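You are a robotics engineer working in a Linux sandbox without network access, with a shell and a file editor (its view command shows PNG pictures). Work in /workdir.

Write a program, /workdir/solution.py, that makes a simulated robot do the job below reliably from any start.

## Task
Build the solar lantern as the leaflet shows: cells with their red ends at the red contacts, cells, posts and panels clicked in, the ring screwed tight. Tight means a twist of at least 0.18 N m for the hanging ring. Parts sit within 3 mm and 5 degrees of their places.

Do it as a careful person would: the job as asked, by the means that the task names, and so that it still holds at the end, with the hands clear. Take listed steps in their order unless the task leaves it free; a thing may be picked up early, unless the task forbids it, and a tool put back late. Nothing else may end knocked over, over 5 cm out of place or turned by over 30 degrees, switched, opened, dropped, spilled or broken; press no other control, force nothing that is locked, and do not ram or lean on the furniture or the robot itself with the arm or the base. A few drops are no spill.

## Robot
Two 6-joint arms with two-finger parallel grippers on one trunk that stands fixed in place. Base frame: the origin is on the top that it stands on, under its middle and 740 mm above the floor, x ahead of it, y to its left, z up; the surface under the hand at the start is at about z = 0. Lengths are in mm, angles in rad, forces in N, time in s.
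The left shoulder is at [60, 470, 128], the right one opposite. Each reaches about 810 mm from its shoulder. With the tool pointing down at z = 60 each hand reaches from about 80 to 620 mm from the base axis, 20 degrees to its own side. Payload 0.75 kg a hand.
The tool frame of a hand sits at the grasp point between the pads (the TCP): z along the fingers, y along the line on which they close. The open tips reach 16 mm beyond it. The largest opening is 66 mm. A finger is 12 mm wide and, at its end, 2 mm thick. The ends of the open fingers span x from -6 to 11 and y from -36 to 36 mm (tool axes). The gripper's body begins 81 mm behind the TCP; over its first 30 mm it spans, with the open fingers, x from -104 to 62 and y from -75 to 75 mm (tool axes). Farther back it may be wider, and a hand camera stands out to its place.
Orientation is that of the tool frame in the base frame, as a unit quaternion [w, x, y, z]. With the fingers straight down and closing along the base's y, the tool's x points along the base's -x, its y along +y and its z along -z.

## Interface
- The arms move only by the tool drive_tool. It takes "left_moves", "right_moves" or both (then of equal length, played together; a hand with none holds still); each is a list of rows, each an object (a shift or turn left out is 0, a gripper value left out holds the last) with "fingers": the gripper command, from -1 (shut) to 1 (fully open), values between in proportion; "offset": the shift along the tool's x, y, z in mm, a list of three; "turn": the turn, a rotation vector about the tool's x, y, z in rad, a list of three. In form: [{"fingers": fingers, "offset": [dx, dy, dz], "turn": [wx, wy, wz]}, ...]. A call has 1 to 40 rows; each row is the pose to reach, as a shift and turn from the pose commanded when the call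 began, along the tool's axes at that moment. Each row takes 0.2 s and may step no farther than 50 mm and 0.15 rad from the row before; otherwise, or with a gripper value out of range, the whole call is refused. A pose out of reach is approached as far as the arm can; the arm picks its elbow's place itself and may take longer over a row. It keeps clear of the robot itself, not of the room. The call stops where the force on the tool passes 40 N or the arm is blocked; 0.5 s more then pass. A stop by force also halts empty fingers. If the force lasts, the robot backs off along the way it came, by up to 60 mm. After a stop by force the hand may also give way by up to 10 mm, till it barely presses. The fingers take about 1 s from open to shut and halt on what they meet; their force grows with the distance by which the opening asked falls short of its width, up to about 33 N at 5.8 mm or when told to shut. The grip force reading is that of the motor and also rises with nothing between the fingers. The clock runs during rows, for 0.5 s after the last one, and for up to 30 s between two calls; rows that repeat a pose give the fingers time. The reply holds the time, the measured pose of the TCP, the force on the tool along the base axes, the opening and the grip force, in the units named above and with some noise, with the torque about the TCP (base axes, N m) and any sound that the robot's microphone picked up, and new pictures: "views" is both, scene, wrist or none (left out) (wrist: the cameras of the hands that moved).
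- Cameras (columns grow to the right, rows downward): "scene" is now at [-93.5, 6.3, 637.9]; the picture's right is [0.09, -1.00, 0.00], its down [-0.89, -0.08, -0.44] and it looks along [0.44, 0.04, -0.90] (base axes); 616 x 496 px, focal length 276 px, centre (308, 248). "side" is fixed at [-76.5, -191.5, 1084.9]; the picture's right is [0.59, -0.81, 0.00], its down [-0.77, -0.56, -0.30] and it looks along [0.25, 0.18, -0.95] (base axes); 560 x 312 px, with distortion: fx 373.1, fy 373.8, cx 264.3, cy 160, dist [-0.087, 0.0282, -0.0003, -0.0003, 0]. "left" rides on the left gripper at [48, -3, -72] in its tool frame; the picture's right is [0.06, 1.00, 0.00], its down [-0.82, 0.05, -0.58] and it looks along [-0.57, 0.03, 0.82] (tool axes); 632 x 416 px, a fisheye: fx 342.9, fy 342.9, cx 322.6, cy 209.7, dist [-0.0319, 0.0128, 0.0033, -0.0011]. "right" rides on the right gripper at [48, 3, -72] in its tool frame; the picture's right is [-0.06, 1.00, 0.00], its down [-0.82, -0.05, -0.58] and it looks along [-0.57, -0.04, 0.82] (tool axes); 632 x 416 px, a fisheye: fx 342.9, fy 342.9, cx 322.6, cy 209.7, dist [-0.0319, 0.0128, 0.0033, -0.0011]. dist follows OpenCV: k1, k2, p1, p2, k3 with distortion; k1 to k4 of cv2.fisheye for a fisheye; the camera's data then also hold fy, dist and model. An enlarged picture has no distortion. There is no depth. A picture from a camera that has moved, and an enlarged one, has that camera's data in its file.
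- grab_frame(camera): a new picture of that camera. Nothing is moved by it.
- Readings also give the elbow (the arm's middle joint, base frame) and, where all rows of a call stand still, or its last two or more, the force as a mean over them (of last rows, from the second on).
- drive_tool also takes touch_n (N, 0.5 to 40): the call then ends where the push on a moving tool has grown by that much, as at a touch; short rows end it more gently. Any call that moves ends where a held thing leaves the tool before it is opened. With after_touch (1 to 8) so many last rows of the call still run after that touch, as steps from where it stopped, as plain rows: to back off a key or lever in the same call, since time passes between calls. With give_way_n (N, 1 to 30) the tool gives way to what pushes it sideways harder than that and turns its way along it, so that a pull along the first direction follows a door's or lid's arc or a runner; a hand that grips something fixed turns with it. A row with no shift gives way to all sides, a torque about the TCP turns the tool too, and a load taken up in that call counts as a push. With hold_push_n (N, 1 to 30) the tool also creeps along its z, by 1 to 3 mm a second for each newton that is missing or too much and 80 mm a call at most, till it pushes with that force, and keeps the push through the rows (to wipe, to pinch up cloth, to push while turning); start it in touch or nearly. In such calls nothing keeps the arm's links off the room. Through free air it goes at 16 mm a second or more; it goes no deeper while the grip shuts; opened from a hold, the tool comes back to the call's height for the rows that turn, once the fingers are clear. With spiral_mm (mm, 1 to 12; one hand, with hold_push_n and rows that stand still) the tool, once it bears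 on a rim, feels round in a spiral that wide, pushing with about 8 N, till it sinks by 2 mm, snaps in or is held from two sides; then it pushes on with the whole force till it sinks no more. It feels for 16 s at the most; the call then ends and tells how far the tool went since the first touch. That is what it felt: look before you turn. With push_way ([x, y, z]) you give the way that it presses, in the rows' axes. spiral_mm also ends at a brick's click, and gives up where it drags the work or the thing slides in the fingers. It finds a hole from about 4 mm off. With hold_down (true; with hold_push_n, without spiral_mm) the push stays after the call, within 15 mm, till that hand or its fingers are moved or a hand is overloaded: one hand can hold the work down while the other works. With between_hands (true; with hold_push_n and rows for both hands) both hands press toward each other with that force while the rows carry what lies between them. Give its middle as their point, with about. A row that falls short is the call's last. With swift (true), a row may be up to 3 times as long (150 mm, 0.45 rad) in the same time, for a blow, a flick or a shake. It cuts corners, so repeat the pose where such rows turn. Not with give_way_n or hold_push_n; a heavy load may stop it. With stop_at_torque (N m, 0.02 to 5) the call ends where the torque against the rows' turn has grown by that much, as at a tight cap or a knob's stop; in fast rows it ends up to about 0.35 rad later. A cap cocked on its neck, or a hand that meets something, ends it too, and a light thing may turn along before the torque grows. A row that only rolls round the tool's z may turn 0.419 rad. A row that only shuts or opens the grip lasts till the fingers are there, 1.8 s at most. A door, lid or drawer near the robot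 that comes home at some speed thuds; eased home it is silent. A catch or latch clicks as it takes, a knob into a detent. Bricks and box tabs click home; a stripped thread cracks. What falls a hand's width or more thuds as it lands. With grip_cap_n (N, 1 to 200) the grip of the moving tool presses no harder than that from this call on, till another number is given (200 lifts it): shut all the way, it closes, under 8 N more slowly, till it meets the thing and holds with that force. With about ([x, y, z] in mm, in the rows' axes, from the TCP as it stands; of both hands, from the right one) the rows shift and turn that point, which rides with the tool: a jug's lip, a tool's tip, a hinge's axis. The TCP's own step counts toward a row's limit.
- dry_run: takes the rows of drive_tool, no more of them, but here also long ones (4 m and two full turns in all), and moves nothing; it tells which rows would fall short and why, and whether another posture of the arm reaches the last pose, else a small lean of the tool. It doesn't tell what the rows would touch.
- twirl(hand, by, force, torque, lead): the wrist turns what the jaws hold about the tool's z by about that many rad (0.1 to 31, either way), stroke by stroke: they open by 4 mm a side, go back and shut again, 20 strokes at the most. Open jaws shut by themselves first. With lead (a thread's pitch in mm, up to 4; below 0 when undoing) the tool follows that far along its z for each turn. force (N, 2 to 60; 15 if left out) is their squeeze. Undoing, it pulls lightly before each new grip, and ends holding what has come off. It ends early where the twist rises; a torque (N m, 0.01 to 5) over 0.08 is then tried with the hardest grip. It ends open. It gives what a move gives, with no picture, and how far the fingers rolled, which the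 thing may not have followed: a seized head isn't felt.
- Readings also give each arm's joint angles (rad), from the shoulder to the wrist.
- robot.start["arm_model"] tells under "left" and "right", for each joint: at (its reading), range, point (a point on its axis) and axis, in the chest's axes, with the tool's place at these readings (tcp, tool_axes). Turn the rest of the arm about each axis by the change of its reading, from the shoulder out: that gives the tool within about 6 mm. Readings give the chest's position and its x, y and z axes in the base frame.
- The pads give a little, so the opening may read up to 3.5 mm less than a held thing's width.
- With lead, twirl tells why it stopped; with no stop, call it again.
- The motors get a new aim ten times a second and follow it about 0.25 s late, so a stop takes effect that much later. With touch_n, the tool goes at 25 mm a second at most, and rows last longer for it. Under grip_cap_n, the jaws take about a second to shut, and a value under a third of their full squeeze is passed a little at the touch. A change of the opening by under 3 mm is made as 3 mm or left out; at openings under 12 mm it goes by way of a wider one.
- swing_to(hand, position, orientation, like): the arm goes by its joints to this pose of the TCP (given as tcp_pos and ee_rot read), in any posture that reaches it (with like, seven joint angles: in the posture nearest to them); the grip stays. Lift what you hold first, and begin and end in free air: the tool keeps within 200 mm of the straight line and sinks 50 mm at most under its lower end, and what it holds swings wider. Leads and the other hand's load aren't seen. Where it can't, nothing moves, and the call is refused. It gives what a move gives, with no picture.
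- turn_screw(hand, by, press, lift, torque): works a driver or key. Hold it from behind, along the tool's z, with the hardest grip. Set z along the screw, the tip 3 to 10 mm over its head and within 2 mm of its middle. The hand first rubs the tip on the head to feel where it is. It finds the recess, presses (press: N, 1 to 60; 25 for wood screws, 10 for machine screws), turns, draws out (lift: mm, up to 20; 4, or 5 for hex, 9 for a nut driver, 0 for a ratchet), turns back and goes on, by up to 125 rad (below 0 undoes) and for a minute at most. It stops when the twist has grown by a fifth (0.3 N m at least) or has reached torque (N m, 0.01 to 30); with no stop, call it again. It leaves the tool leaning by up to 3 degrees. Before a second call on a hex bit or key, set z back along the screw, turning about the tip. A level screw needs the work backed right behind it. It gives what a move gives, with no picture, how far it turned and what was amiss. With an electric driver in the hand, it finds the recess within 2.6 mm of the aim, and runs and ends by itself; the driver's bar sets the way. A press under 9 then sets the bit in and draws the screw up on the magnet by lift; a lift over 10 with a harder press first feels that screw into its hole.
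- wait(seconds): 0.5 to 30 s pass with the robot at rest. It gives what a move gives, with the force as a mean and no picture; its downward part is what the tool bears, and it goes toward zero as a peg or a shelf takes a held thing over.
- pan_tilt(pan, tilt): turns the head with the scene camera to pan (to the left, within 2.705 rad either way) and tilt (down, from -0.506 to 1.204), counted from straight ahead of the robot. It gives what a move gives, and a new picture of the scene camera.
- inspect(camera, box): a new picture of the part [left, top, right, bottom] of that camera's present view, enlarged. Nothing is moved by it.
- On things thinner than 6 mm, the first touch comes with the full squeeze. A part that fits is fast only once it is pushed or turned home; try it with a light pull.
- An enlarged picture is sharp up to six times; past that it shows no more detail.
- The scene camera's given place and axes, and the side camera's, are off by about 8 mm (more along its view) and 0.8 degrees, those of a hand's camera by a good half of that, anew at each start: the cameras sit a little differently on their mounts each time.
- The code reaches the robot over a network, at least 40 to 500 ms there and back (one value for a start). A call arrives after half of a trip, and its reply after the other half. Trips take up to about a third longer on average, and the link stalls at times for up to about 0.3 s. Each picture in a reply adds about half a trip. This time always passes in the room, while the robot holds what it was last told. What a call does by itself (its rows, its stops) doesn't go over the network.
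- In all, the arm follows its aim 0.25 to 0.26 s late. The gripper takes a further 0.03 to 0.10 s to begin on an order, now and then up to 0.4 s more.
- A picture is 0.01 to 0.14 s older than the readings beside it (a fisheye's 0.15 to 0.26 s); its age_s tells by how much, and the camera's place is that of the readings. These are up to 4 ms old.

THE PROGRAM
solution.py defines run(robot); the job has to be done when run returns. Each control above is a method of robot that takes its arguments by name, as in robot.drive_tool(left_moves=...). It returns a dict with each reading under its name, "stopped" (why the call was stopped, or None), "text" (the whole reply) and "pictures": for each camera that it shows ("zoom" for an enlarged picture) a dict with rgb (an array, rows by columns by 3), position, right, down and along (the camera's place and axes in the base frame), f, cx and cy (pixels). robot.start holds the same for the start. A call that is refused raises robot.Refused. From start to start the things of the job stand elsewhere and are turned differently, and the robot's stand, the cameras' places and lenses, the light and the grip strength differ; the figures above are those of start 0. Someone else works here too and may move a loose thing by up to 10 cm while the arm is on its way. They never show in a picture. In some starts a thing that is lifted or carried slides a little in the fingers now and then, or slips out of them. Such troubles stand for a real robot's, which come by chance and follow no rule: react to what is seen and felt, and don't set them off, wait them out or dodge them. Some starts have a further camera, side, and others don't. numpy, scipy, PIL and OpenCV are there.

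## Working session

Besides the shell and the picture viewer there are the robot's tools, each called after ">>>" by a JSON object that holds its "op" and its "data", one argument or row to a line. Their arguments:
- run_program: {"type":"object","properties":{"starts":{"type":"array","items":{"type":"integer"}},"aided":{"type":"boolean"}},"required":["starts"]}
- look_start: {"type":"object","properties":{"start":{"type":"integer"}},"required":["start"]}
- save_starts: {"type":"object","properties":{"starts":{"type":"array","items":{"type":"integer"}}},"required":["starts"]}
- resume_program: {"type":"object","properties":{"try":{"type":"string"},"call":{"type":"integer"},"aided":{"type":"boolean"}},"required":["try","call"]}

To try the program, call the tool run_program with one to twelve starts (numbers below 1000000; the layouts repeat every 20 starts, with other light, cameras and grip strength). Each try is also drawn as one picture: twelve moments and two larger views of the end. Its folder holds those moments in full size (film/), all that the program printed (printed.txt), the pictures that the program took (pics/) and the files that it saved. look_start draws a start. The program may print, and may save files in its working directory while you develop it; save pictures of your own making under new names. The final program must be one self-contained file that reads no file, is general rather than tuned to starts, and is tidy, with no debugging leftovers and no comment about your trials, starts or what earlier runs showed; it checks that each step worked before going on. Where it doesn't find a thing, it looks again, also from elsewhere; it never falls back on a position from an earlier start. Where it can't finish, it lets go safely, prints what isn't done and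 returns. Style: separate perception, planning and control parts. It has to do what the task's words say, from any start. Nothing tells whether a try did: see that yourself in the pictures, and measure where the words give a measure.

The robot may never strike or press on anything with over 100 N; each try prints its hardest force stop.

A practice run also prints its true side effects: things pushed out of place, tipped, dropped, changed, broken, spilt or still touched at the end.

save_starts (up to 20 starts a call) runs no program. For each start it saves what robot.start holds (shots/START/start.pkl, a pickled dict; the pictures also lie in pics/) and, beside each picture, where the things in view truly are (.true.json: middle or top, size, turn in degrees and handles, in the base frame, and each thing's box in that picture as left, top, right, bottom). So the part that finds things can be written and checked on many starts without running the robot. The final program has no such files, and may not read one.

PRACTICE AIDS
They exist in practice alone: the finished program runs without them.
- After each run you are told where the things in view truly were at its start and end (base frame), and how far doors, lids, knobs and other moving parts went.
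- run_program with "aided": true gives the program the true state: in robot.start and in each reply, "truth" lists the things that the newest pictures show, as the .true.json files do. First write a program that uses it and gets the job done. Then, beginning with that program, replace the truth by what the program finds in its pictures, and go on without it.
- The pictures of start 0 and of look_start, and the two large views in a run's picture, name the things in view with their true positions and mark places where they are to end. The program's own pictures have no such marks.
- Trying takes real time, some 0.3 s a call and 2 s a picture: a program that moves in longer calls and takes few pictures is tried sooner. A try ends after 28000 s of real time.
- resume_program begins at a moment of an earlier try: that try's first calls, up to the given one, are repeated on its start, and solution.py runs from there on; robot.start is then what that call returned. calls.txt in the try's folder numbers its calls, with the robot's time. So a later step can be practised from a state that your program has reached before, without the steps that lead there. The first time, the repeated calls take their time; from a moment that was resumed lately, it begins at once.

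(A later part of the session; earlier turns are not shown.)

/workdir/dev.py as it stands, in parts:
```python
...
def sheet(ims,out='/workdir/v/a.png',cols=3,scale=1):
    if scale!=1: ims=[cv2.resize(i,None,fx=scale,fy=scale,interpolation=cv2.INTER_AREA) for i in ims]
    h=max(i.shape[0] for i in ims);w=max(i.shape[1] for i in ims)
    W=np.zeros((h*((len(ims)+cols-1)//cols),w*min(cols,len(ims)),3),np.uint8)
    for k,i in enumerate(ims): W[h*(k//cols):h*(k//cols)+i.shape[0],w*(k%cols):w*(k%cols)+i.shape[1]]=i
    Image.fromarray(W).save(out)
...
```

```bash
cd /workdir && cat src/e_kin.py src/f_arm.py x_tiles.py dev.py build.py
```

```text
# ---------------------------------------------------------------- planning: kinematics

JOINTS = [0, 1, 3, 4, 5, 6]
ELBOW_ROOM = 60.0


class Chain:
    """An arm's six joints as its motors reckon them."""

    def __init__(self, model, chest):
        self.zero = np.array(model["at"])[JOINTS]
        self.limits = np.array(model["range"])[JOINTS]
        self.points = np.array(model["point"])[JOINTS] + chest
        self.axes = unit(np.array(model["axis"])[JOINTS])
        self.tip = Pose(np.add(model["tcp"], chest), from_axes(*model["tool_axes"]))

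    def walk(self, q):
        """The joints' axes and points, and the tool's pose."""
        R, shift = np.eye(3), np.zeros(3)
        axes, points = np.empty((6, 3)), np.empty((6, 3))
        for i, angle in enumerate(q - self.zero):
            axes[i], points[i] = R @ self.axes[i], R @ self.points[i] + shift
            R = R @ rot(self.axes[i] * angle)
            shift = points[i] - R @ self.points[i]
        return axes, points, Pose(shift, R) @ self.tip

    def pose(self, q):
        return self.walk(q)[2]

    def jacobian(self, q, point):
        """How a point that rides with the tool shifts and turns with each joint."""
        axes, points, _ = self.walk(q)
        return np.vstack([np.cross(axes, point - points).T, axes.T])

    def weight(self, q):
        """The torques, in N m, that the arm's own weight puts on its joints."""
        axes, points, tool = self.walk(q)
        torques = np.zeros(6)
        for newtons, place, carriers in ((6.5, points[2], 2), (2.0, points[4], 3), (7.0, tool([-8, 0, -125]), 6)):
            torques[:carriers] -= newtons * np.cross(axes, place - points)[:carriers, 2] / 1000
        return torques

    def seed(self, pose):
        """Joints that reach toward the pose with the elbow up."""
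        foot = self.points[0]
        azimuth = [np.arctan2(p[1] - foot[1], p[0] - foot[0]) for p in (pose([0, 0, -200]), self.points[4])]
        waist = self.zero[0] + self.axes[0, 2] * wrap(azimuth[0] - azimuth[1], 2 * np.pi)
        q = np.array([waist, 0, 1.6, 0, 1.5, 0])
        axes, _, tool = self.walk(q)
        between = tool.R.T @ pose.R
        q[5] = np.arctan2(between[1, 0] - between[0, 1], between[0, 0] + between[1, 1]) * (axes[5] @ tool.R[:, 2])
        return q

    def solve(self, pose, near=None):
        """The joints for a pose, next to near if that is given; None if there are none."""
        q = self.seed(pose) if near is None else np.array(near, float)
        for _ in range(25):
            axes, points, tool = self.walk(q)
            miss = np.r_[(pose.p - tool.p) / 300, rotvec(pose.R @ tool.R.T)]
            if np.abs(miss).max() < 1e-6:
                return q if near is not None else np.r_[q[:5], wrap(q[5], 2 * np.pi)]
            J = np.vstack([np.cross(axes, tool.p - points).T / 300, axes.T])
            step = np.linalg.solve(J.T @ J + 1e-6 * np.eye(6), J.T @ miss)
            q += step * min(1.0, 0.5 / np.abs(step).max())
        return None


class Hand:
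    """Where one gripper truly is: the chain, its calibration, and the latest correction by sight."""

    def __init__(self, side, start):
        self.side = side
        self.chain = Chain(start["arm_model"][side], np.array(start["chest position"]))
        self.offsets, self.flex = np.zeros(6), np.zeros(6)
        self.q, self.width, self.load = self.chain.zero, WIDEST, None
        self.frame = Body(local=self.chain.tip)
        self.tool = Body(palm_shape(), parent=self.frame)
        self.camera = Body(lens_shape(), self.chain.tip.inv() @ camera_pose(start["pictures"][side]), self.tool)
        self.fingers = [Body(finger_shape(s), parent=self.tool) for s in SIDES]
        self.bodies = [self.tool, self.camera] + self.fingers
        self.update(self.q, WIDEST)

    @property
    def foot(self):
        return self.chain.points[0] * [1, 1, 0]

    def error(self, q):
        return self.offsets + self.flex * self.chain.weight(q)

    def update(self, q, width):
        self.q, self.width = q, width
        self.frame.local = self.chain.pose(q + self.error(q))
        for s, finger in zip(SIDES, self.fingers):
            finger.local = Pose([0, s * width / 2, 0])

    def pose_at(self, q):
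        return self.chain.pose(q + self.error(q)) @ self.tool.local

    def joints_for(self, pose, near=None):
        """The motor angles that put the tool at this pose, or None."""
        true = self.chain.solve(pose @ self.tool.local.inv(), None if near is None else near + self.offsets)
        return None if true is None else true - self.error(true - self.offsets)

    def leeway(self, q):
        """How far, in rad, a posture is from the joints' limits, a straight wrist and a jutting elbow."""
        if q is None:
            return -1.0
        elbow = self.chain.walk(q + self.offsets)[1][2]
        jut = (elbow[1] - self.foot[1]) * np.sign(self.foot[1])
        limits = self.chain.limits
        return min(np.min(q - limits[:, 0]), np.min(limits[:, 1] - q), q[4] - 0.3, (ELBOW_ROOM - jut) / 300)

    def pieces(self, pose, width=None, loaded=True):
        """The shapes and poses of the gripper, and of its load, with the tool at this pose."""
        width = self.width if width is None else width
        pieces = [(self.tool.shape, pose), (self.camera.shape, pose @ self.camera.local)]
        pieces += [(finger.shape, pose @ Pose([0, s * width / 2, 0])) for s, finger in zip(SIDES, self.fingers)]
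        if loaded and self.load:
            pieces.append((self.load.shape, pose @ self.load.local))
        return pieces

    def azimuth(self, point):
        """The direction, in degrees, from the shoulder to a point."""
        return np.degrees(np.arctan2(point[1] - self.foot[1], point[0] - self.foot[0]))


# ---------------------------------------------------------------- planning: room, routes and grips


class Room:
    """Everything that a hand has to keep clear of."""

    def __init__(self, bodies):
        self.things = [(body.shape, body.pose.inv(), body.centre, body.pose(body.shape.skin)) for body in bodies]

    def clearance(self, pieces, enough=15.0):
        least = enough
        for shape, pose in pieces:
            corners, centre, into_piece = pose(shape.vertices), pose(shape.centre), pose.inv()
            low, high = corners.min(0) - enough, corners.max(0) + enough
            least = min(least, corners[:, 2].min())
            for other, into_other, middle, skin in self.things:
                if np.linalg.norm(middle - centre) < shape.radius + other.radius + enough:
                    near = skin[((skin > low) & (skin < high)).all(1)]
                    if len(near):
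                        least = min(least, shape.clearance(into_piece(near)).min())
                    least = min(least, other.clearance(into_other(corners)).min())
        return least


def stride(a, b):
    """The length of a step between two poses, with a turn counted at 200 mm a radian."""
    distance, angle = gap(a, b)
    return max(distance, 200 * np.radians(angle))


def straight(hand, q, goal):
    """Postures along a straight line from posture q to a pose; None if it leaves the arm's reach."""
    start, path = hand.pose_at(q), [q]
    for share in np.linspace(0, 1, int(stride(start, goal) / 8) + 2)[1:]:
        path.append(hand.joints_for(start.toward(goal, share), path[-1]))
        if path[-1] is None:
            return None
    return path


def plan_route(hand, room, goal, margin=12.0):
    """Postures from the present one to the goal: up as far as need be, across, and down."""
    ends = [(hand.q, hand.tool.pose), (hand.joints_for(goal), goal)]
    if hand.leeway(ends[1][0]) < 0:
        return None
    least = min([margin] + [room.clearance(hand.pieces(pose)) - 1.5 for _, pose in ends])

    def clear(path, wanted):
        return (all(hand.leeway(q) > min(0, hand.leeway(hand.q)) - 0.02 for q in path)
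                and all(room.clearance(hand.pieces(hand.pose_at(q))) >= wanted for q in path))

    def climb(q, pose, height):
        if height <= pose.p[2]:
            return [q]
        for outward in (0, 50, 110):
            above = pose.shifted(rot_z(hand.azimuth(pose.p)) @ [outward, 0, height - pose.p[2]])
            path = straight(hand, q, above)
            if path and clear(path[::2], least):
                return path
        return None

    lowest = min(pose.p[2] for _, pose in ends)
    for height in np.arange(lowest, max(lowest + 100, 360), 25):
        up, down = (climb(q, pose, height) for q, pose in ends)
        if up and down:
            count = int(np.abs(down[-1] - up[-1]) @ [30, 25, 20, 12, 12, 7]) + 3
            across = list(np.linspace(up[-1], down[-1], count))
            if clear(across, least) and clear(across[2:-2], margin):
                return up + across[1:-1] + down[::-1]
    return None


def ease(hand, room, stations):
    """How well the hand fits at each (pose, opening) of a list: more is better, below 0 it doesn't."""
    q, leeway = None, 0.25
    for pose, _ in stations:
        q = hand.joints_for(pose, q)
        leeway = min(leeway, hand.leeway(q))
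        if leeway < 0.01:
            return -1.0
    clearance = min(room.clearance(hand.pieces(pose, width, loaded=False), 8.0) for pose, width in stations)
    return -1.0 if clearance < 0.2 else np.sqrt(clearance) + 4 * leeway - 0.15 * abs(q[3]) - 0.05 * abs(q[5])


def backed(pose, distance):
    return pose @ Pose([0, 0, -distance])


@dataclass
class Grasp:
    hand: Hand
    grip: Pose      # the tool in the part's frame
    take: Pose      # the turn that relabels the part's frame before it is taken
    put: Pose       # the turn of the part in its seat
    merit: float


def plan_grasps(hand, room, part, seat):
    """The ways in which this hand can take a part and put it on its seat, best first."""
    kind, grasps = part.kind, []

    def taking(tool):
        wide = min(kind.width + 12, WIDEST)
        return [(tool, wide), (tool.raised(25), kind.width), (backed(tool, 20), wide), (backed(tool, 45), WIDEST)]

    def putting(tool):
        loose = kind.width + 4
        return [(tool, loose), (backed(tool, 15), loose), (tool.raised(kind.entry + 10), kind.width)]

    for grip in kind.grips:
        best = []
        for place, stations in ((part.pose, taking), (seat, putting)):
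            options = [(ease(hand, room, stations(place @ Pose(R=R) @ grip)), Pose(R=R)) for R in kind.alike]
            best.append(max(options, key=lambda option: option[0]))
            if best[-1][0] < 0:
                break
        else:
            grasps.append(Grasp(hand, grip, best[0][1], best[1][1], best[0][0] + best[1][0]))
    return sorted(grasps, key=lambda grasp: -grasp.merit)


def gaze(hand, point, yaw, tilt, distance):
    """The tool's pose that shows a point in the camera's free half, just beyond the fingertips."""
    R = hand_down(yaw, tilt)
    return Pose(point - R @ (hand.camera.local.p * [1, 0, 1] + distance * unit([-0.38, 0, 1])), R)


# ---------------------------------------------------------------- control

STIFFNESS = np.array([43.0, 265.0, 227.0, 78.0, 37.0, 10.4])    # N m per rad
DRAG = np.array([4.5, 0.3, 0.3, 2.0, 1.3, 3.7]) / 1000          # rad of lag from friction without load
NOTCH = 0.0008                                                  # half a step of a motor, in rad


class Setback(Exception):
    """Something did not go as planned."""


class Link:
    """Calls the robot, and keeps the hands' models abreast of its readings."""

    def __init__(self, robot):
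        self.robot = robot
        self.hands = [Hand(side, robot.start) for side in ("left", "right")]
        self.clicks = 0
        self.reply = robot.start

    def call(self, name, **arguments):
        try:
            reply = getattr(self.robot, name)(**arguments)
        except self.robot.Refused as refusal:
            raise Setback(f"{name} was refused: {refusal}") from refusal
        self.clicks += reply["text"].lower().count("click")
        if "left_tcp_pos" in reply:
            self.reply = reply
            for hand in self.hands:
                w, *xyz = reply[f"{hand.side}_ee_rot"]
                pose = Pose(reply[f"{hand.side}_tcp_pos"], Rotation.from_quat([*xyz, w]).as_matrix())
                angles = np.array(reply[f"{hand.side}_joint angles"])[JOINTS]
                q = hand.chain.solve(pose, angles)
                hand.update(angles if q is None else q, reply[f"{hand.side}_grip_width"])
        return reply


class Arm:
    """Drives one soft arm, aiming each joint ahead of its goal by what weight and friction cost it."""

    def __init__(self, link, hand):
        self.link, self.hand, self.chain = link, hand, hand.chain
        self.way = np.ones(6)
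        self.bias = np.zeros((2, 6))
        self.aim = hand.q - self.chain.weight(hand.q) / STIFFNESS
        self.in_step = False

    def lag(self, q, way):
        sag = self.chain.weight(q) / STIFFNESS
        return sag - way * (DRAG + 0.56 * np.abs(sag)) + np.where(way > 0, *self.bias)

    def synchronise(self):
        """After a stop the commanded pose is uncertain; in free air, command it outright."""
        if not self.in_step:
            self.aim = self.hand.q - self.chain.weight(self.hand.q) / STIFFNESS
            pose = self.chain.pose(self.aim)
            *xyz, w = Rotation.from_matrix(pose.R).as_quat().tolist()
            like = np.insert(self.aim, 2, 0.0).tolist()
            self.link.call("swing_to", hand=self.hand.side, position=pose.p.tolist(), orientation=[w, *xyz], like=like)
            self.in_step = True

    def send(self, aims, **options):
        """Play a list of joint aims, one a row. Returns why it was stopped, or None."""
        while aims:
            origin, rows = self.chain.pose(self.aim), []
            for aim in aims[:40]:
                twist = origin.twist_to(self.chain.pose(aim))
                if np.linalg.norm(twist[3:]) > 2.9:
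                    break
                rows.append({"offset": twist[:3].tolist(), "turn": twist[3:].tolist()})
            reply = self.link.call("drive_tool", **{f"{self.hand.side}_moves": rows}, **options)
            if reply["stopped"]:
                self.aim, self.in_step = self.hand.q - self.chain.weight(self.hand.q) / STIFFNESS, False
                return reply["stopped"]
            self.aim, aims = aims[len(rows) - 1], aims[len(rows):]
        return None

    def spaced(self, aims, pace):
        """Fill in aims so that no step is longer than pace."""
        filled = [self.aim]
        for aim in aims:
            count = int(stride(self.chain.pose(filled[-1]), self.chain.pose(aim)) / pace) + 1
            filled += list(np.linspace(filled[-1], aim, count + 1)[1:])
        return filled[1:]

    def follow(self, path, pace=24.0, free=True, **options):
        """Go along a list of postures, easing in and out. In free air the misses teach the lag."""
        poses = [self.chain.pose(q) for q in path]
        lengths = np.cumsum([0] + [stride(a, b) + 1e-6 for a, b in zip(poses, poses[1:])])
        marks, step = [0.0], 0.0
        while marks[-1] < lengths[-1]:
            step = min(pace, 2 * step + 4, 0.45 * (lengths[-1] - marks[-1]) + 0.8)
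            marks.append(marks[-1] + step)
        postures = np.array([np.interp(marks[1:], lengths, angles) for angles in np.transpose(path)]).T
        sent, driven, aims = self.hand.q, np.zeros(6, bool), [self.aim]
        for q in postures:
            moving = (np.abs(q - sent) > NOTCH) | (driven & ((q - sent) * self.way > 0))
            self.way = np.where(moving, np.sign(q - sent), self.way)
            sent, driven = np.where(moving, q, sent), driven | moving
            aims.append(np.where(moving, q - self.lag(q, self.way), aims[-1]))
        stopped = self.send(self.spaced(aims[1:], 29.0) + aims[-1:], **options)
        if free and not stopped:
            miss = np.clip(self.hand.q - sent, -0.008, 0.008) * driven
            self.bias = np.clip(self.bias + 0.7 * miss * [self.way > 0, self.way < 0], -0.02, 0.02)
        return stopped

    def slide(self, goal, pace=10.0, free=True, **options):
        """Move the tool straight to a pose."""
        path = straight(self.hand, self.hand.q, goal)
        if path is None or self.hand.leeway(path[-1]) < -0.05:
            raise Setback("a pose is out of reach")
        return self.follow(path, pace, free, **options)

    def travel(self, room, goal):
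        self.synchronise()
        if stride(self.hand.tool.pose, goal) > 120:
            self.hand.tool.local = Pose()
        route = plan_route(self.hand, room, goal)
        if route is None:
            raise Setback("there is no free route")
        stopped = self.follow(route, 20.0 if self.hand.load else 26.0)
        if stopped:
            raise Setback(f"the arm was stopped: {stopped}")

    def settle(self, goal, point, tolerance=0.8):
        """Bring the tool to a pose so that a point, given in its frame, is level with its goal and just over it."""
        for _ in range(3):
            if np.linalg.norm(self.hand.tool.pose(point) - goal(point)) < tolerance and gap(self.hand.tool.pose, goal)[1] < 0.6:
                break
            self.slide(goal)
        self.trim(goal, point)

    def trim(self, goal, point):
        """Take out the last sideways miss of a point, and the miss in yaw, with the wrist's finer steps."""
        for _ in range(3):
            pose = self.hand.tool.pose
            miss = np.r_[(goal(point) - pose(point))[:2], rotvec(goal.R @ pose.R.T)[2]]
            if np.linalg.norm(miss[:2]) < 0.25 and abs(miss[2]) < 0.004:
                break
            J = self.chain.jacobian(self.hand.q + self.hand.offsets, pose(point))[[0, 1, 5], 3:]
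            step = np.clip(np.linalg.solve(J, miss), -0.02, 0.02)
            self.follow([self.hand.q, self.hand.q + np.r_[0, 0, 0, step]])

    def press(self, force, point):
        """Push straight down at a point, given in the tool's frame, and keep pushing."""
        q = self.hand.q
        twist = self.chain.jacobian(q + self.hand.offsets, self.hand.tool.pose(point))[2] * -force / 1000 / STIFFNESS
        pushing = np.abs(twist) > NOTCH
        self.way = np.where(pushing, np.sign(twist), self.way)
        aim = np.where(pushing, q - self.lag(q, self.way) + twist, self.aim)
        return self.send(self.spaced([aim], 3.0) + [aim] * 2)

    def relax(self):
        """Take the force off the tool without moving it."""
        aim = self.hand.q - self.chain.weight(self.hand.q) / STIFFNESS
        self.send(self.spaced([aim], 6.0))

    def jaws(self, width, **options):
        command = float(np.clip(2 * width / WIDEST - 1, -1, 1))
        self.link.call("drive_tool", **{f"{self.hand.side}_moves": [{"fingers": command}]}, **options)
        return self.hand.width
import pickle
def run(robot):
    link=Link(robot); arms=[Arm(link,h) for h in link.hands]
    room=Room([])
    for a in arms:
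        s=np.sign(a.hand.foot[1]); a.travel(room,Pose([340,430*s,240],hand_down(a.hand.azimuth([340,430*s])+180)))
    r=link.call('pan_tilt',pan=0,tilt=1.15)
    p=r['pictures']['scene']; body=Body(local=camera_pose(p)); cam=Camera(link,'scene',body)
    out={'whole':p,'truth':r.get('truth'),'tiles':[]}
    for y in (-250,0,250):
        pts=np.vstack([oblong((-30,340),(y-170,y+170),z) for z in (0,100)])
        px=np.clip(cam.whole.project(pts),0,[616,496]); box=np.r_[px.min(0),px.max(0)].astype(int).tolist()
        out['tiles'].append(link.call('inspect',camera='scene',box=box)['pictures']['zoom'])
    pickle.dump(out,open('tiles.pkl','wb'))
import sys; sys.path.insert(0,"/workdir")
import glob,pickle,json,time,sys,os
_src=''.join(open(f).read() for f in sorted(glob.glob('/workdir/src/[a-y]_*.py')))
open('/tmp/_all.py','w').write(_src)
exec(compile(_src,'/tmp/_all.py','exec'))
from PIL import Image
np.set_printoptions(precision=2,suppress=True,linewidth=200)
def campose(c):
    u,_,v=np.linalg.svd(np.array([c['right'],c['down'],c['along']]).T); return Pose(c['position'],u@v)
def draw(view,bodies,others,k=1,crop=None,label=None):
    im=cv2.resize(np.clip(view.rgb,0,255).astype(np.uint8),None,fx=k,fy=k,interpolation=cv2.INTER_CUBIC)
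    for b in bodies:
        o=Outline(view,b,others,4)
        if not len(o): continue
        o.search(3); w=o.match(1.2)[1]
        for p,x in zip((o.pixels+.5)*k-.5,w): cv2.circle(im,(int(p[0]*16),int(p[1]*16)),12,(0,0,255) if x>.5 else (255,0,255),-1,cv2.LINE_AA,4)
    if crop: im=np.ascontiguousarray(im[int(crop[1]*k):int(crop[3]*k),int(crop[0]*k):int(crop[2]*k)])
    if label: cv2.putText(im,label,(4,16),0,.55,(255,128,0),2)
    return im
def sheet(ims,out='/workdir/v/a.png',cols=3,scale=1):
    if scale!=1: ims=[cv2.resize(i,None,fx=scale,fy=scale,interpolation=cv2.INTER_AREA) for i in ims]
    h=max(i.shape[0] for i in ims);w=max(i.shape[1] for i in ims)
    W=np.zeros((h*((len(ims)+cols-1)//cols),w*min(cols,len(ims)),3),np.uint8)
    for k,i in enumerate(ims): W[h*(k//cols):h*(k//cols)+i.shape[0],w*(k%cols):w*(k%cols)+i.shape[1]]=i
    Image.fromarray(W).save(out)
def dimfit(items,keys,rounds=4,sig=3.0,reach=(6,4,3,3)):
    """items: list of (view, [(body,maker)], others, free dict)"""
    for rd in range(rounds):
        nodes=[];sg=[]
        for v,bs,ot,fr in items:
            for n,s in fr.items():
                if n not in nodes: nodes.append(n); sg.append(s)
        N=6*len(nodes); outs=[]
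        makers={b:m for v,bs,ot,fr in items for b,m in bs}
        dV={}
        for b,m in makers.items():
            b.shape=m(); dV[b]=[]
            for k in keys:
                D[k]+=.01; dV[b].append((m().vertices-b.shape.vertices)/.01); D[k]-=.01
            dV[b]=np.array(dV[b])
        for v,bs,ot,fr in items:
            for b,m in bs:
                o=Outline(v,b,ot,3)
                if len(o)==0: continue
                o.search(reach[min(rd,len(reach)-1)]); J=o.jacobian(nodes); Jb=o.jacobian([b])[:,:3] if b not in v.camera.chain() else 0
                dP=dV[b][:,o.ends[:,0]]*(1-o.share)+dV[b][:,o.ends[:,1]]*o.share
                outs.append((o,np.c_[J,np.einsum('knj,nj->nk',dP,Jb)],dP))
        st=np.r_[1/np.concatenate(sg)**2,np.ones(len(keys))/sig**2]; acc=np.zeros(len(st))
        for s in np.geomspace(reach[min(rd,len(reach)-1)]/2,.8,8):
            H=np.diag(st); g=-st*acc
            for o,J,dP in outs:
                m,w=o.match(s); w=w/(o.noise()**2+s*s); H+=J.T@(J*w[:,None]); g+=J.T@(m*w)
            d=np.linalg.solve(H,g); acc+=d
            for n,t in zip(nodes,d[:N].reshape(-1,6)): n.local=n.local.nudged(t)
            for k,x in zip(keys,d[N:]): D[k]+=x
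            for o,J,dP in outs: o.points=o.points+np.einsum('k,knj->nj',d[N:],dP)
        for b,m in makers.items(): b.shape=m()
    sd=np.sqrt(np.diag(np.linalg.inv(H)))[N:]
    print(', '.join(f"{k}={D[k]:.2f}({s:.2f})" for k,s in zip(keys,sd)))
def rect(view,pose,xs,ys,k=6,grid=5):
    X,Y=np.meshgrid(np.arange(xs[0],xs[1],1/k),np.arange(ys[1],ys[0],-1/k))
    uv=view.project(pose(np.c_[X.ravel(),Y.ravel(),0*X.ravel()])).reshape(*X.shape,2).astype(np.float32)
    im=cv2.remap(np.clip(view.rgb,0,255).astype(np.uint8),uv,None,cv2.INTER_CUBIC)
    for x in range(int(np.ceil(xs[0]/grid))*grid,xs[1],grid):
        for y in range(int(np.ceil(ys[0]/grid))*grid,ys[1],grid):
            cv2.circle(im,(int((x-xs[0])*k),int((ys[1]-y)*k)),1,(255,0,0) if x%(2*grid)==0 and y%(2*grid)==0 else (0,0,255),-1)
        if x%(2*grid)==0: cv2.putText(im,str(x),(int((x-xs[0])*k)-8,12),0,.4,(255,0,255),1)
    for y in range(int(np.ceil(ys[0]/grid/2))*grid*2,ys[1],grid*2): cv2.putText(im,str(y),(0,int((ys[1]-y)*k)+4),0,.4,(255,0,255),1)
    return im
import glob,sys
src=''.join(open(f).read() for f in sorted(glob.glob('/workdir/src/[a-y]_*.py')))
for extra in sys.argv[1:]: src+='\n\n'+open('/workdir/'+extra).read()
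open('/workdir/solution.py','w').write(src)
compile(src,'solution.py','exec'); print(len(src.splitlines()),'lines')
```

View /workdir/start0/pics/000_scene.png

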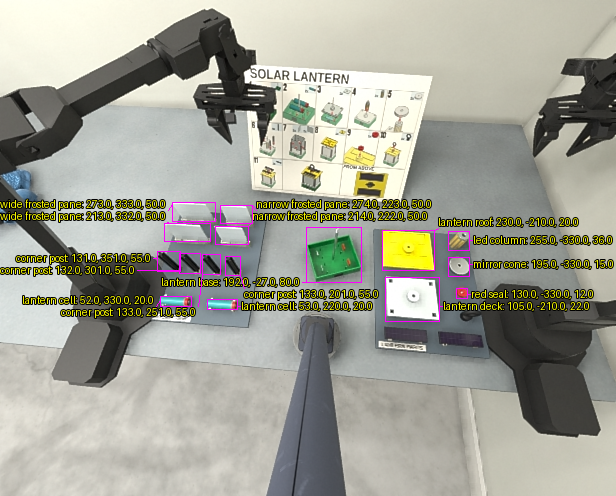

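```bash
cd /workdir && ls v runs runs/008_start2 runs/008_start2/pics ds | head -120; cat t_find.py t_finger.py; cat runs/008_start2/calls.txt | cut -c1-400
```

```text
ds:
baseA.png
baseA_full.png
baseB.png
baseB_full.png
baseC.png
baseC_full.png
baseD.png
baseD_full.png
baseE.png
baseE_full.png
baseF.png
baseF_full.png
cams.pkl
cellA.png
cellA_full.png
cellB.png
cellB_full.png
colA.png
colA_full.png
colB.png
colB_full.png
coneA.png
coneA_full.png
coneB.png
coneB_full.png
deckA.png
deckA_full.png
deckB.png
deckB_full.png
g0.png
g0_full.png
g0_own.png
g1.png
g1_full.png
g1_own.png
g2.png
g2_full.png
g2_own.png
g3.png
g3_full.png
g3_own.png
g4.png
g4_full.png
g4_own.png
idx.pkl
panA.png
panA_full.png
panB.png
panB_full.png
paneA.png
paneA_full.png
paneB.png
paneB_full.png
postA.png
postA_full.png
postB.png
postB_full.png
postC.png
postC_full.png
ringA.png
ringA_full.png
ringB.png
ringB_full.png
rodtip.png
rodtip_full.png
roofA.png
roofA_full.png
roofB.png
roofB_full.png
scene_base.png
scene_l1.png
scene_l2.png
scene_r1.png
scene_r2.png
sealA.png
sealA_full.png

runs:
002_start4
003_start4
004_start4
005_start23
005_start4
006_start23
006_start4
007_start4
008_start11
008_start13
008_start16
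008_start2
008_start3
008_start5

runs/008_start2:
calls.txt
film
film.png
pics
printed.txt
solution.py
tiles.pkl

runs/008_start2/pics:
000_left.json
000_left.png
000_right.json
000_right.png
000_scene.json
000_scene.png
000_side.json
000_side.png
006_scene.json
006_scene.png
007_zoom.json
007_zoom.png
008_zoom.json
008_zoom.png
009_zoom.json
009_zoom.png
exec(open('/workdir/dev.py').read())
NAMES={BASE:'lantern base',DECK:'lantern deck',ROOF:'lantern roof',COLUMN:'led column',CONE:'mirror cone',SEAL:'red seal',CELL:'lantern cell',POST:'corner post',WIDE_PANE:'wide frosted pane',NARROW_PANE:'narrow frosted pane',RING:'ring',PANEL:'panel'}
ims=[]
for st in map(int,sys.argv[1:]):
    d=pickle.load(open(f'runs/008_start{st}/tiles.pkl','rb')); T=d['truth']; T=T['things'] if isinstance(T,dict) else T
    T=T+[dict(name='ring',centre=[75,-330,0],yaw=-90),dict(name='panel',centre=[22,-192,0],yaw=-90),dict(name='panel',centre=[22,-308,0],yaw=-90)]
    cam=Body(local=camera_pose(d['whole'])); v=View(d['whole'],cam)
    g=TABLE_GREY/np.median(v.colours(v.project(np.vstack([circle(r,0) for r in(80,95,110)])+[200,0,0]))[:,0],axis=0)
    views=[View(dict(p,rgb=p['rgb']*g),cam) for p in d['tiles']]
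    print('start',st,g); fixed=[Body(foot_shape(),flat(60,y)) for y in(470,-470)]+[Body(mast_shape(),flat(22,0))]
    t=time.time(); parts=find_parts(views,[BASE,DECK,ROOF],fixed,12); print([round(p.match,2) for p in parts],time.time()-t)
    tp=[Part(k,flat(*x['centre'][:2],k.rest,x['yaw'])) for k in (BASE,DECK,ROOF,CELL) for x in T if x['name']==NAMES[k]]
    f=Fit({cam:spread(8,14,1,1)},tp).acquire(views[0],tp[1:3],40); f.refine([(v,tp) for v in views],12); parts=tp[:3]
    w=View(dict(d['whole'],rgb=d['whole']['rgb']*g),cam)
    t=time.time(); L=find_parts([w],[LEAFLET],fixed+parts,4); print('leaflet',[(round(p.match,2),p.pose.p,p.pose.yaw) for p in L],time.time()-t)
    kinds=[k for k,_ in STEPS if k not in (DECK,ROOF)]
    t=time.time(); F=find_parts(views,kinds,fixed+parts+L); out=[]
    for p in F:
        x=min([x for x in T if x['name']==NAMES[p.kind]],key=lambda x:np.hypot(*(p.pose.p[:2]-x['centre'][:2])))
        out.append(f"{p.kind.name[:6]} {p.match:.2f}:{np.hypot(*(p.pose.p[:2]-x['centre'][:2])):.0f}/{wrap(p.pose.yaw-x['yaw'],p.kind.period or 1):.0f}")
    print(len(F),'of',len(kinds),f'{time.time()-t:.0f}s',', '.join(out))
    ims+=[draw(w,F+L+fixed,F+L+fixed+parts)]
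sheet(ims[:4],cols=2)
exec(open('/workdir/dev.py').read())
S=[pickle.load(open(f'shots/{i}/start.pkl','rb')) for i in range(20)]
I=dict(pickle.load(open('ds/idx.pkl','rb')))
def toolpose(s,h):
    m=s['arm_model'][h]; u,_,v=np.linalg.svd(np.array(m['tool_axes']).T); return Pose(np.array(m['tcp'])+[0,0,128],u@v)
print([(k,I[k].get('w'),list(I[k].keys())[-3:]) for k in I if 'own' in k])
D.update(f0=-2.7,f1=7.2,fs0=.35,fs1=.25,ft=1.3,fs=.43,fi=.09,fz=16,fo=-.3)
PAINTS['table']=(135,140,142,2.5)
def fshape(side):
    d=D
    def section(s): return oblong((d['f0']-d['fs0']*s,d['f1']+d['fs1']*s),(side*(d['fo']+d['fi']*s),side*(d['fo']+d['ft']+d['fs']*s)),d['fz']-s)
    return Shape([Solid(section(0),section(34),"black",rims=(True,False))])
items=[];nodes=[]
def add(c,w,cam,first=True):
    fs=[Body('f',fshape(s),Pose([0,s*w/2,0]),cam.parent) for s in (-1,1)]
    v=View(c,cam); free={cam:spread(3,3,.3,.3)}
    if first: f=Fit(free,fs).acquire(v,fs,40,play=3); sup=f.support()[0]
    else: sup=1
    if sup>.5: items.append((v,[(f,(lambda s=s:fshape(s))) for f,s in zip(fs,(-1,1))],fs,free))
    return sup
def mk(i,h):
    c=S[i]['pictures'][h]; M=toolpose(S[i],h).inv()@campose(c); M.p=np.array([47.6,2.85*(1 if h=='right' else -1),-71.5])
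    return Body('c',None,M,Body('t',None,Pose([0,0,300],np.diag([-1,1,-1])))),M
c4={}
for i in range(20):
    for h in ('right','left'):
        cam,M=mk(i,h)
        if add(S[i]['pictures'][h],66,cam)>.5: nodes.append((cam,M))
        if i==4: c4[h]=cam
print(len(items))
for k in I:
    if 'own' in k:
        h='right'
        if k in ('g0_own','g4_own','g2_own'): add(I[k],I[k]['w'],c4[h],False)
for k in ('baseA','baseB','deckA','deckB','roofB','panA'): add(I[k],66,c4['right'],False)
for k in ('baseE','paneA','paneB'): add(I[k],66,c4['left'],False)
for rep in range(3): dimfit(items,['f0','f1','fs0','fs1','ft','fs','fi','fo'],sig=np.array([3,3,.1,.1,.5,.05,.05,.5]),reach=(10,6,4,3))
d=np.array([np.r_[cam.local.p-M.p,np.degrees(rotvec(cam.local.R@M.R.T))] for cam,M in nodes]); print(d.mean(0),d.std(0)); print([(h,c.local.p) for h,c in c4.items()])
sheet([draw(v,fs,fs,1.5,(100,100,540,330)) for v,_,fs,_ in items[:2]+items[-11:-9]]+[draw(v,fs,fs,1)[100:440] for v,_,fs,_ in items[-8:-6]],cols=2)
1 1.0 s swing_to
2 5.1 s drive_tool
3 6.2 s swing_to
4 9.1 s drive_tool
5 10.6 s pan_tilt
6 11.2 s inspect
7 11.9 s inspect
8 12.5 s inspect
```

```bash
cd /workdir && ls v pics; python3 - <<'E'
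exec(open('/workdir/dev.py').read())
ims=[np.array(Image.open(f'ds/{n}.png').convert('RGB')) for n in ['baseA','baseC','baseE','cellA','deckB','postA','paneA','ringA','panA']]
print([i.shape for i in ims])
ims=[cv2.resize(i,(600,int(600*i.shape[0]/i.shape[1]))) for i in ims]
sheet(ims,cols=3)
E
```

```text
pics:

v:
a.png
all0.png
all1.png
b.png
[(632, 632, 3), (632, 632, 3), (632, 632, 3), (632, 632, 3), (632, 632, 3), (632, 632, 3), (632, 632, 3), (632, 632, 3), (632, 632, 3)]
```

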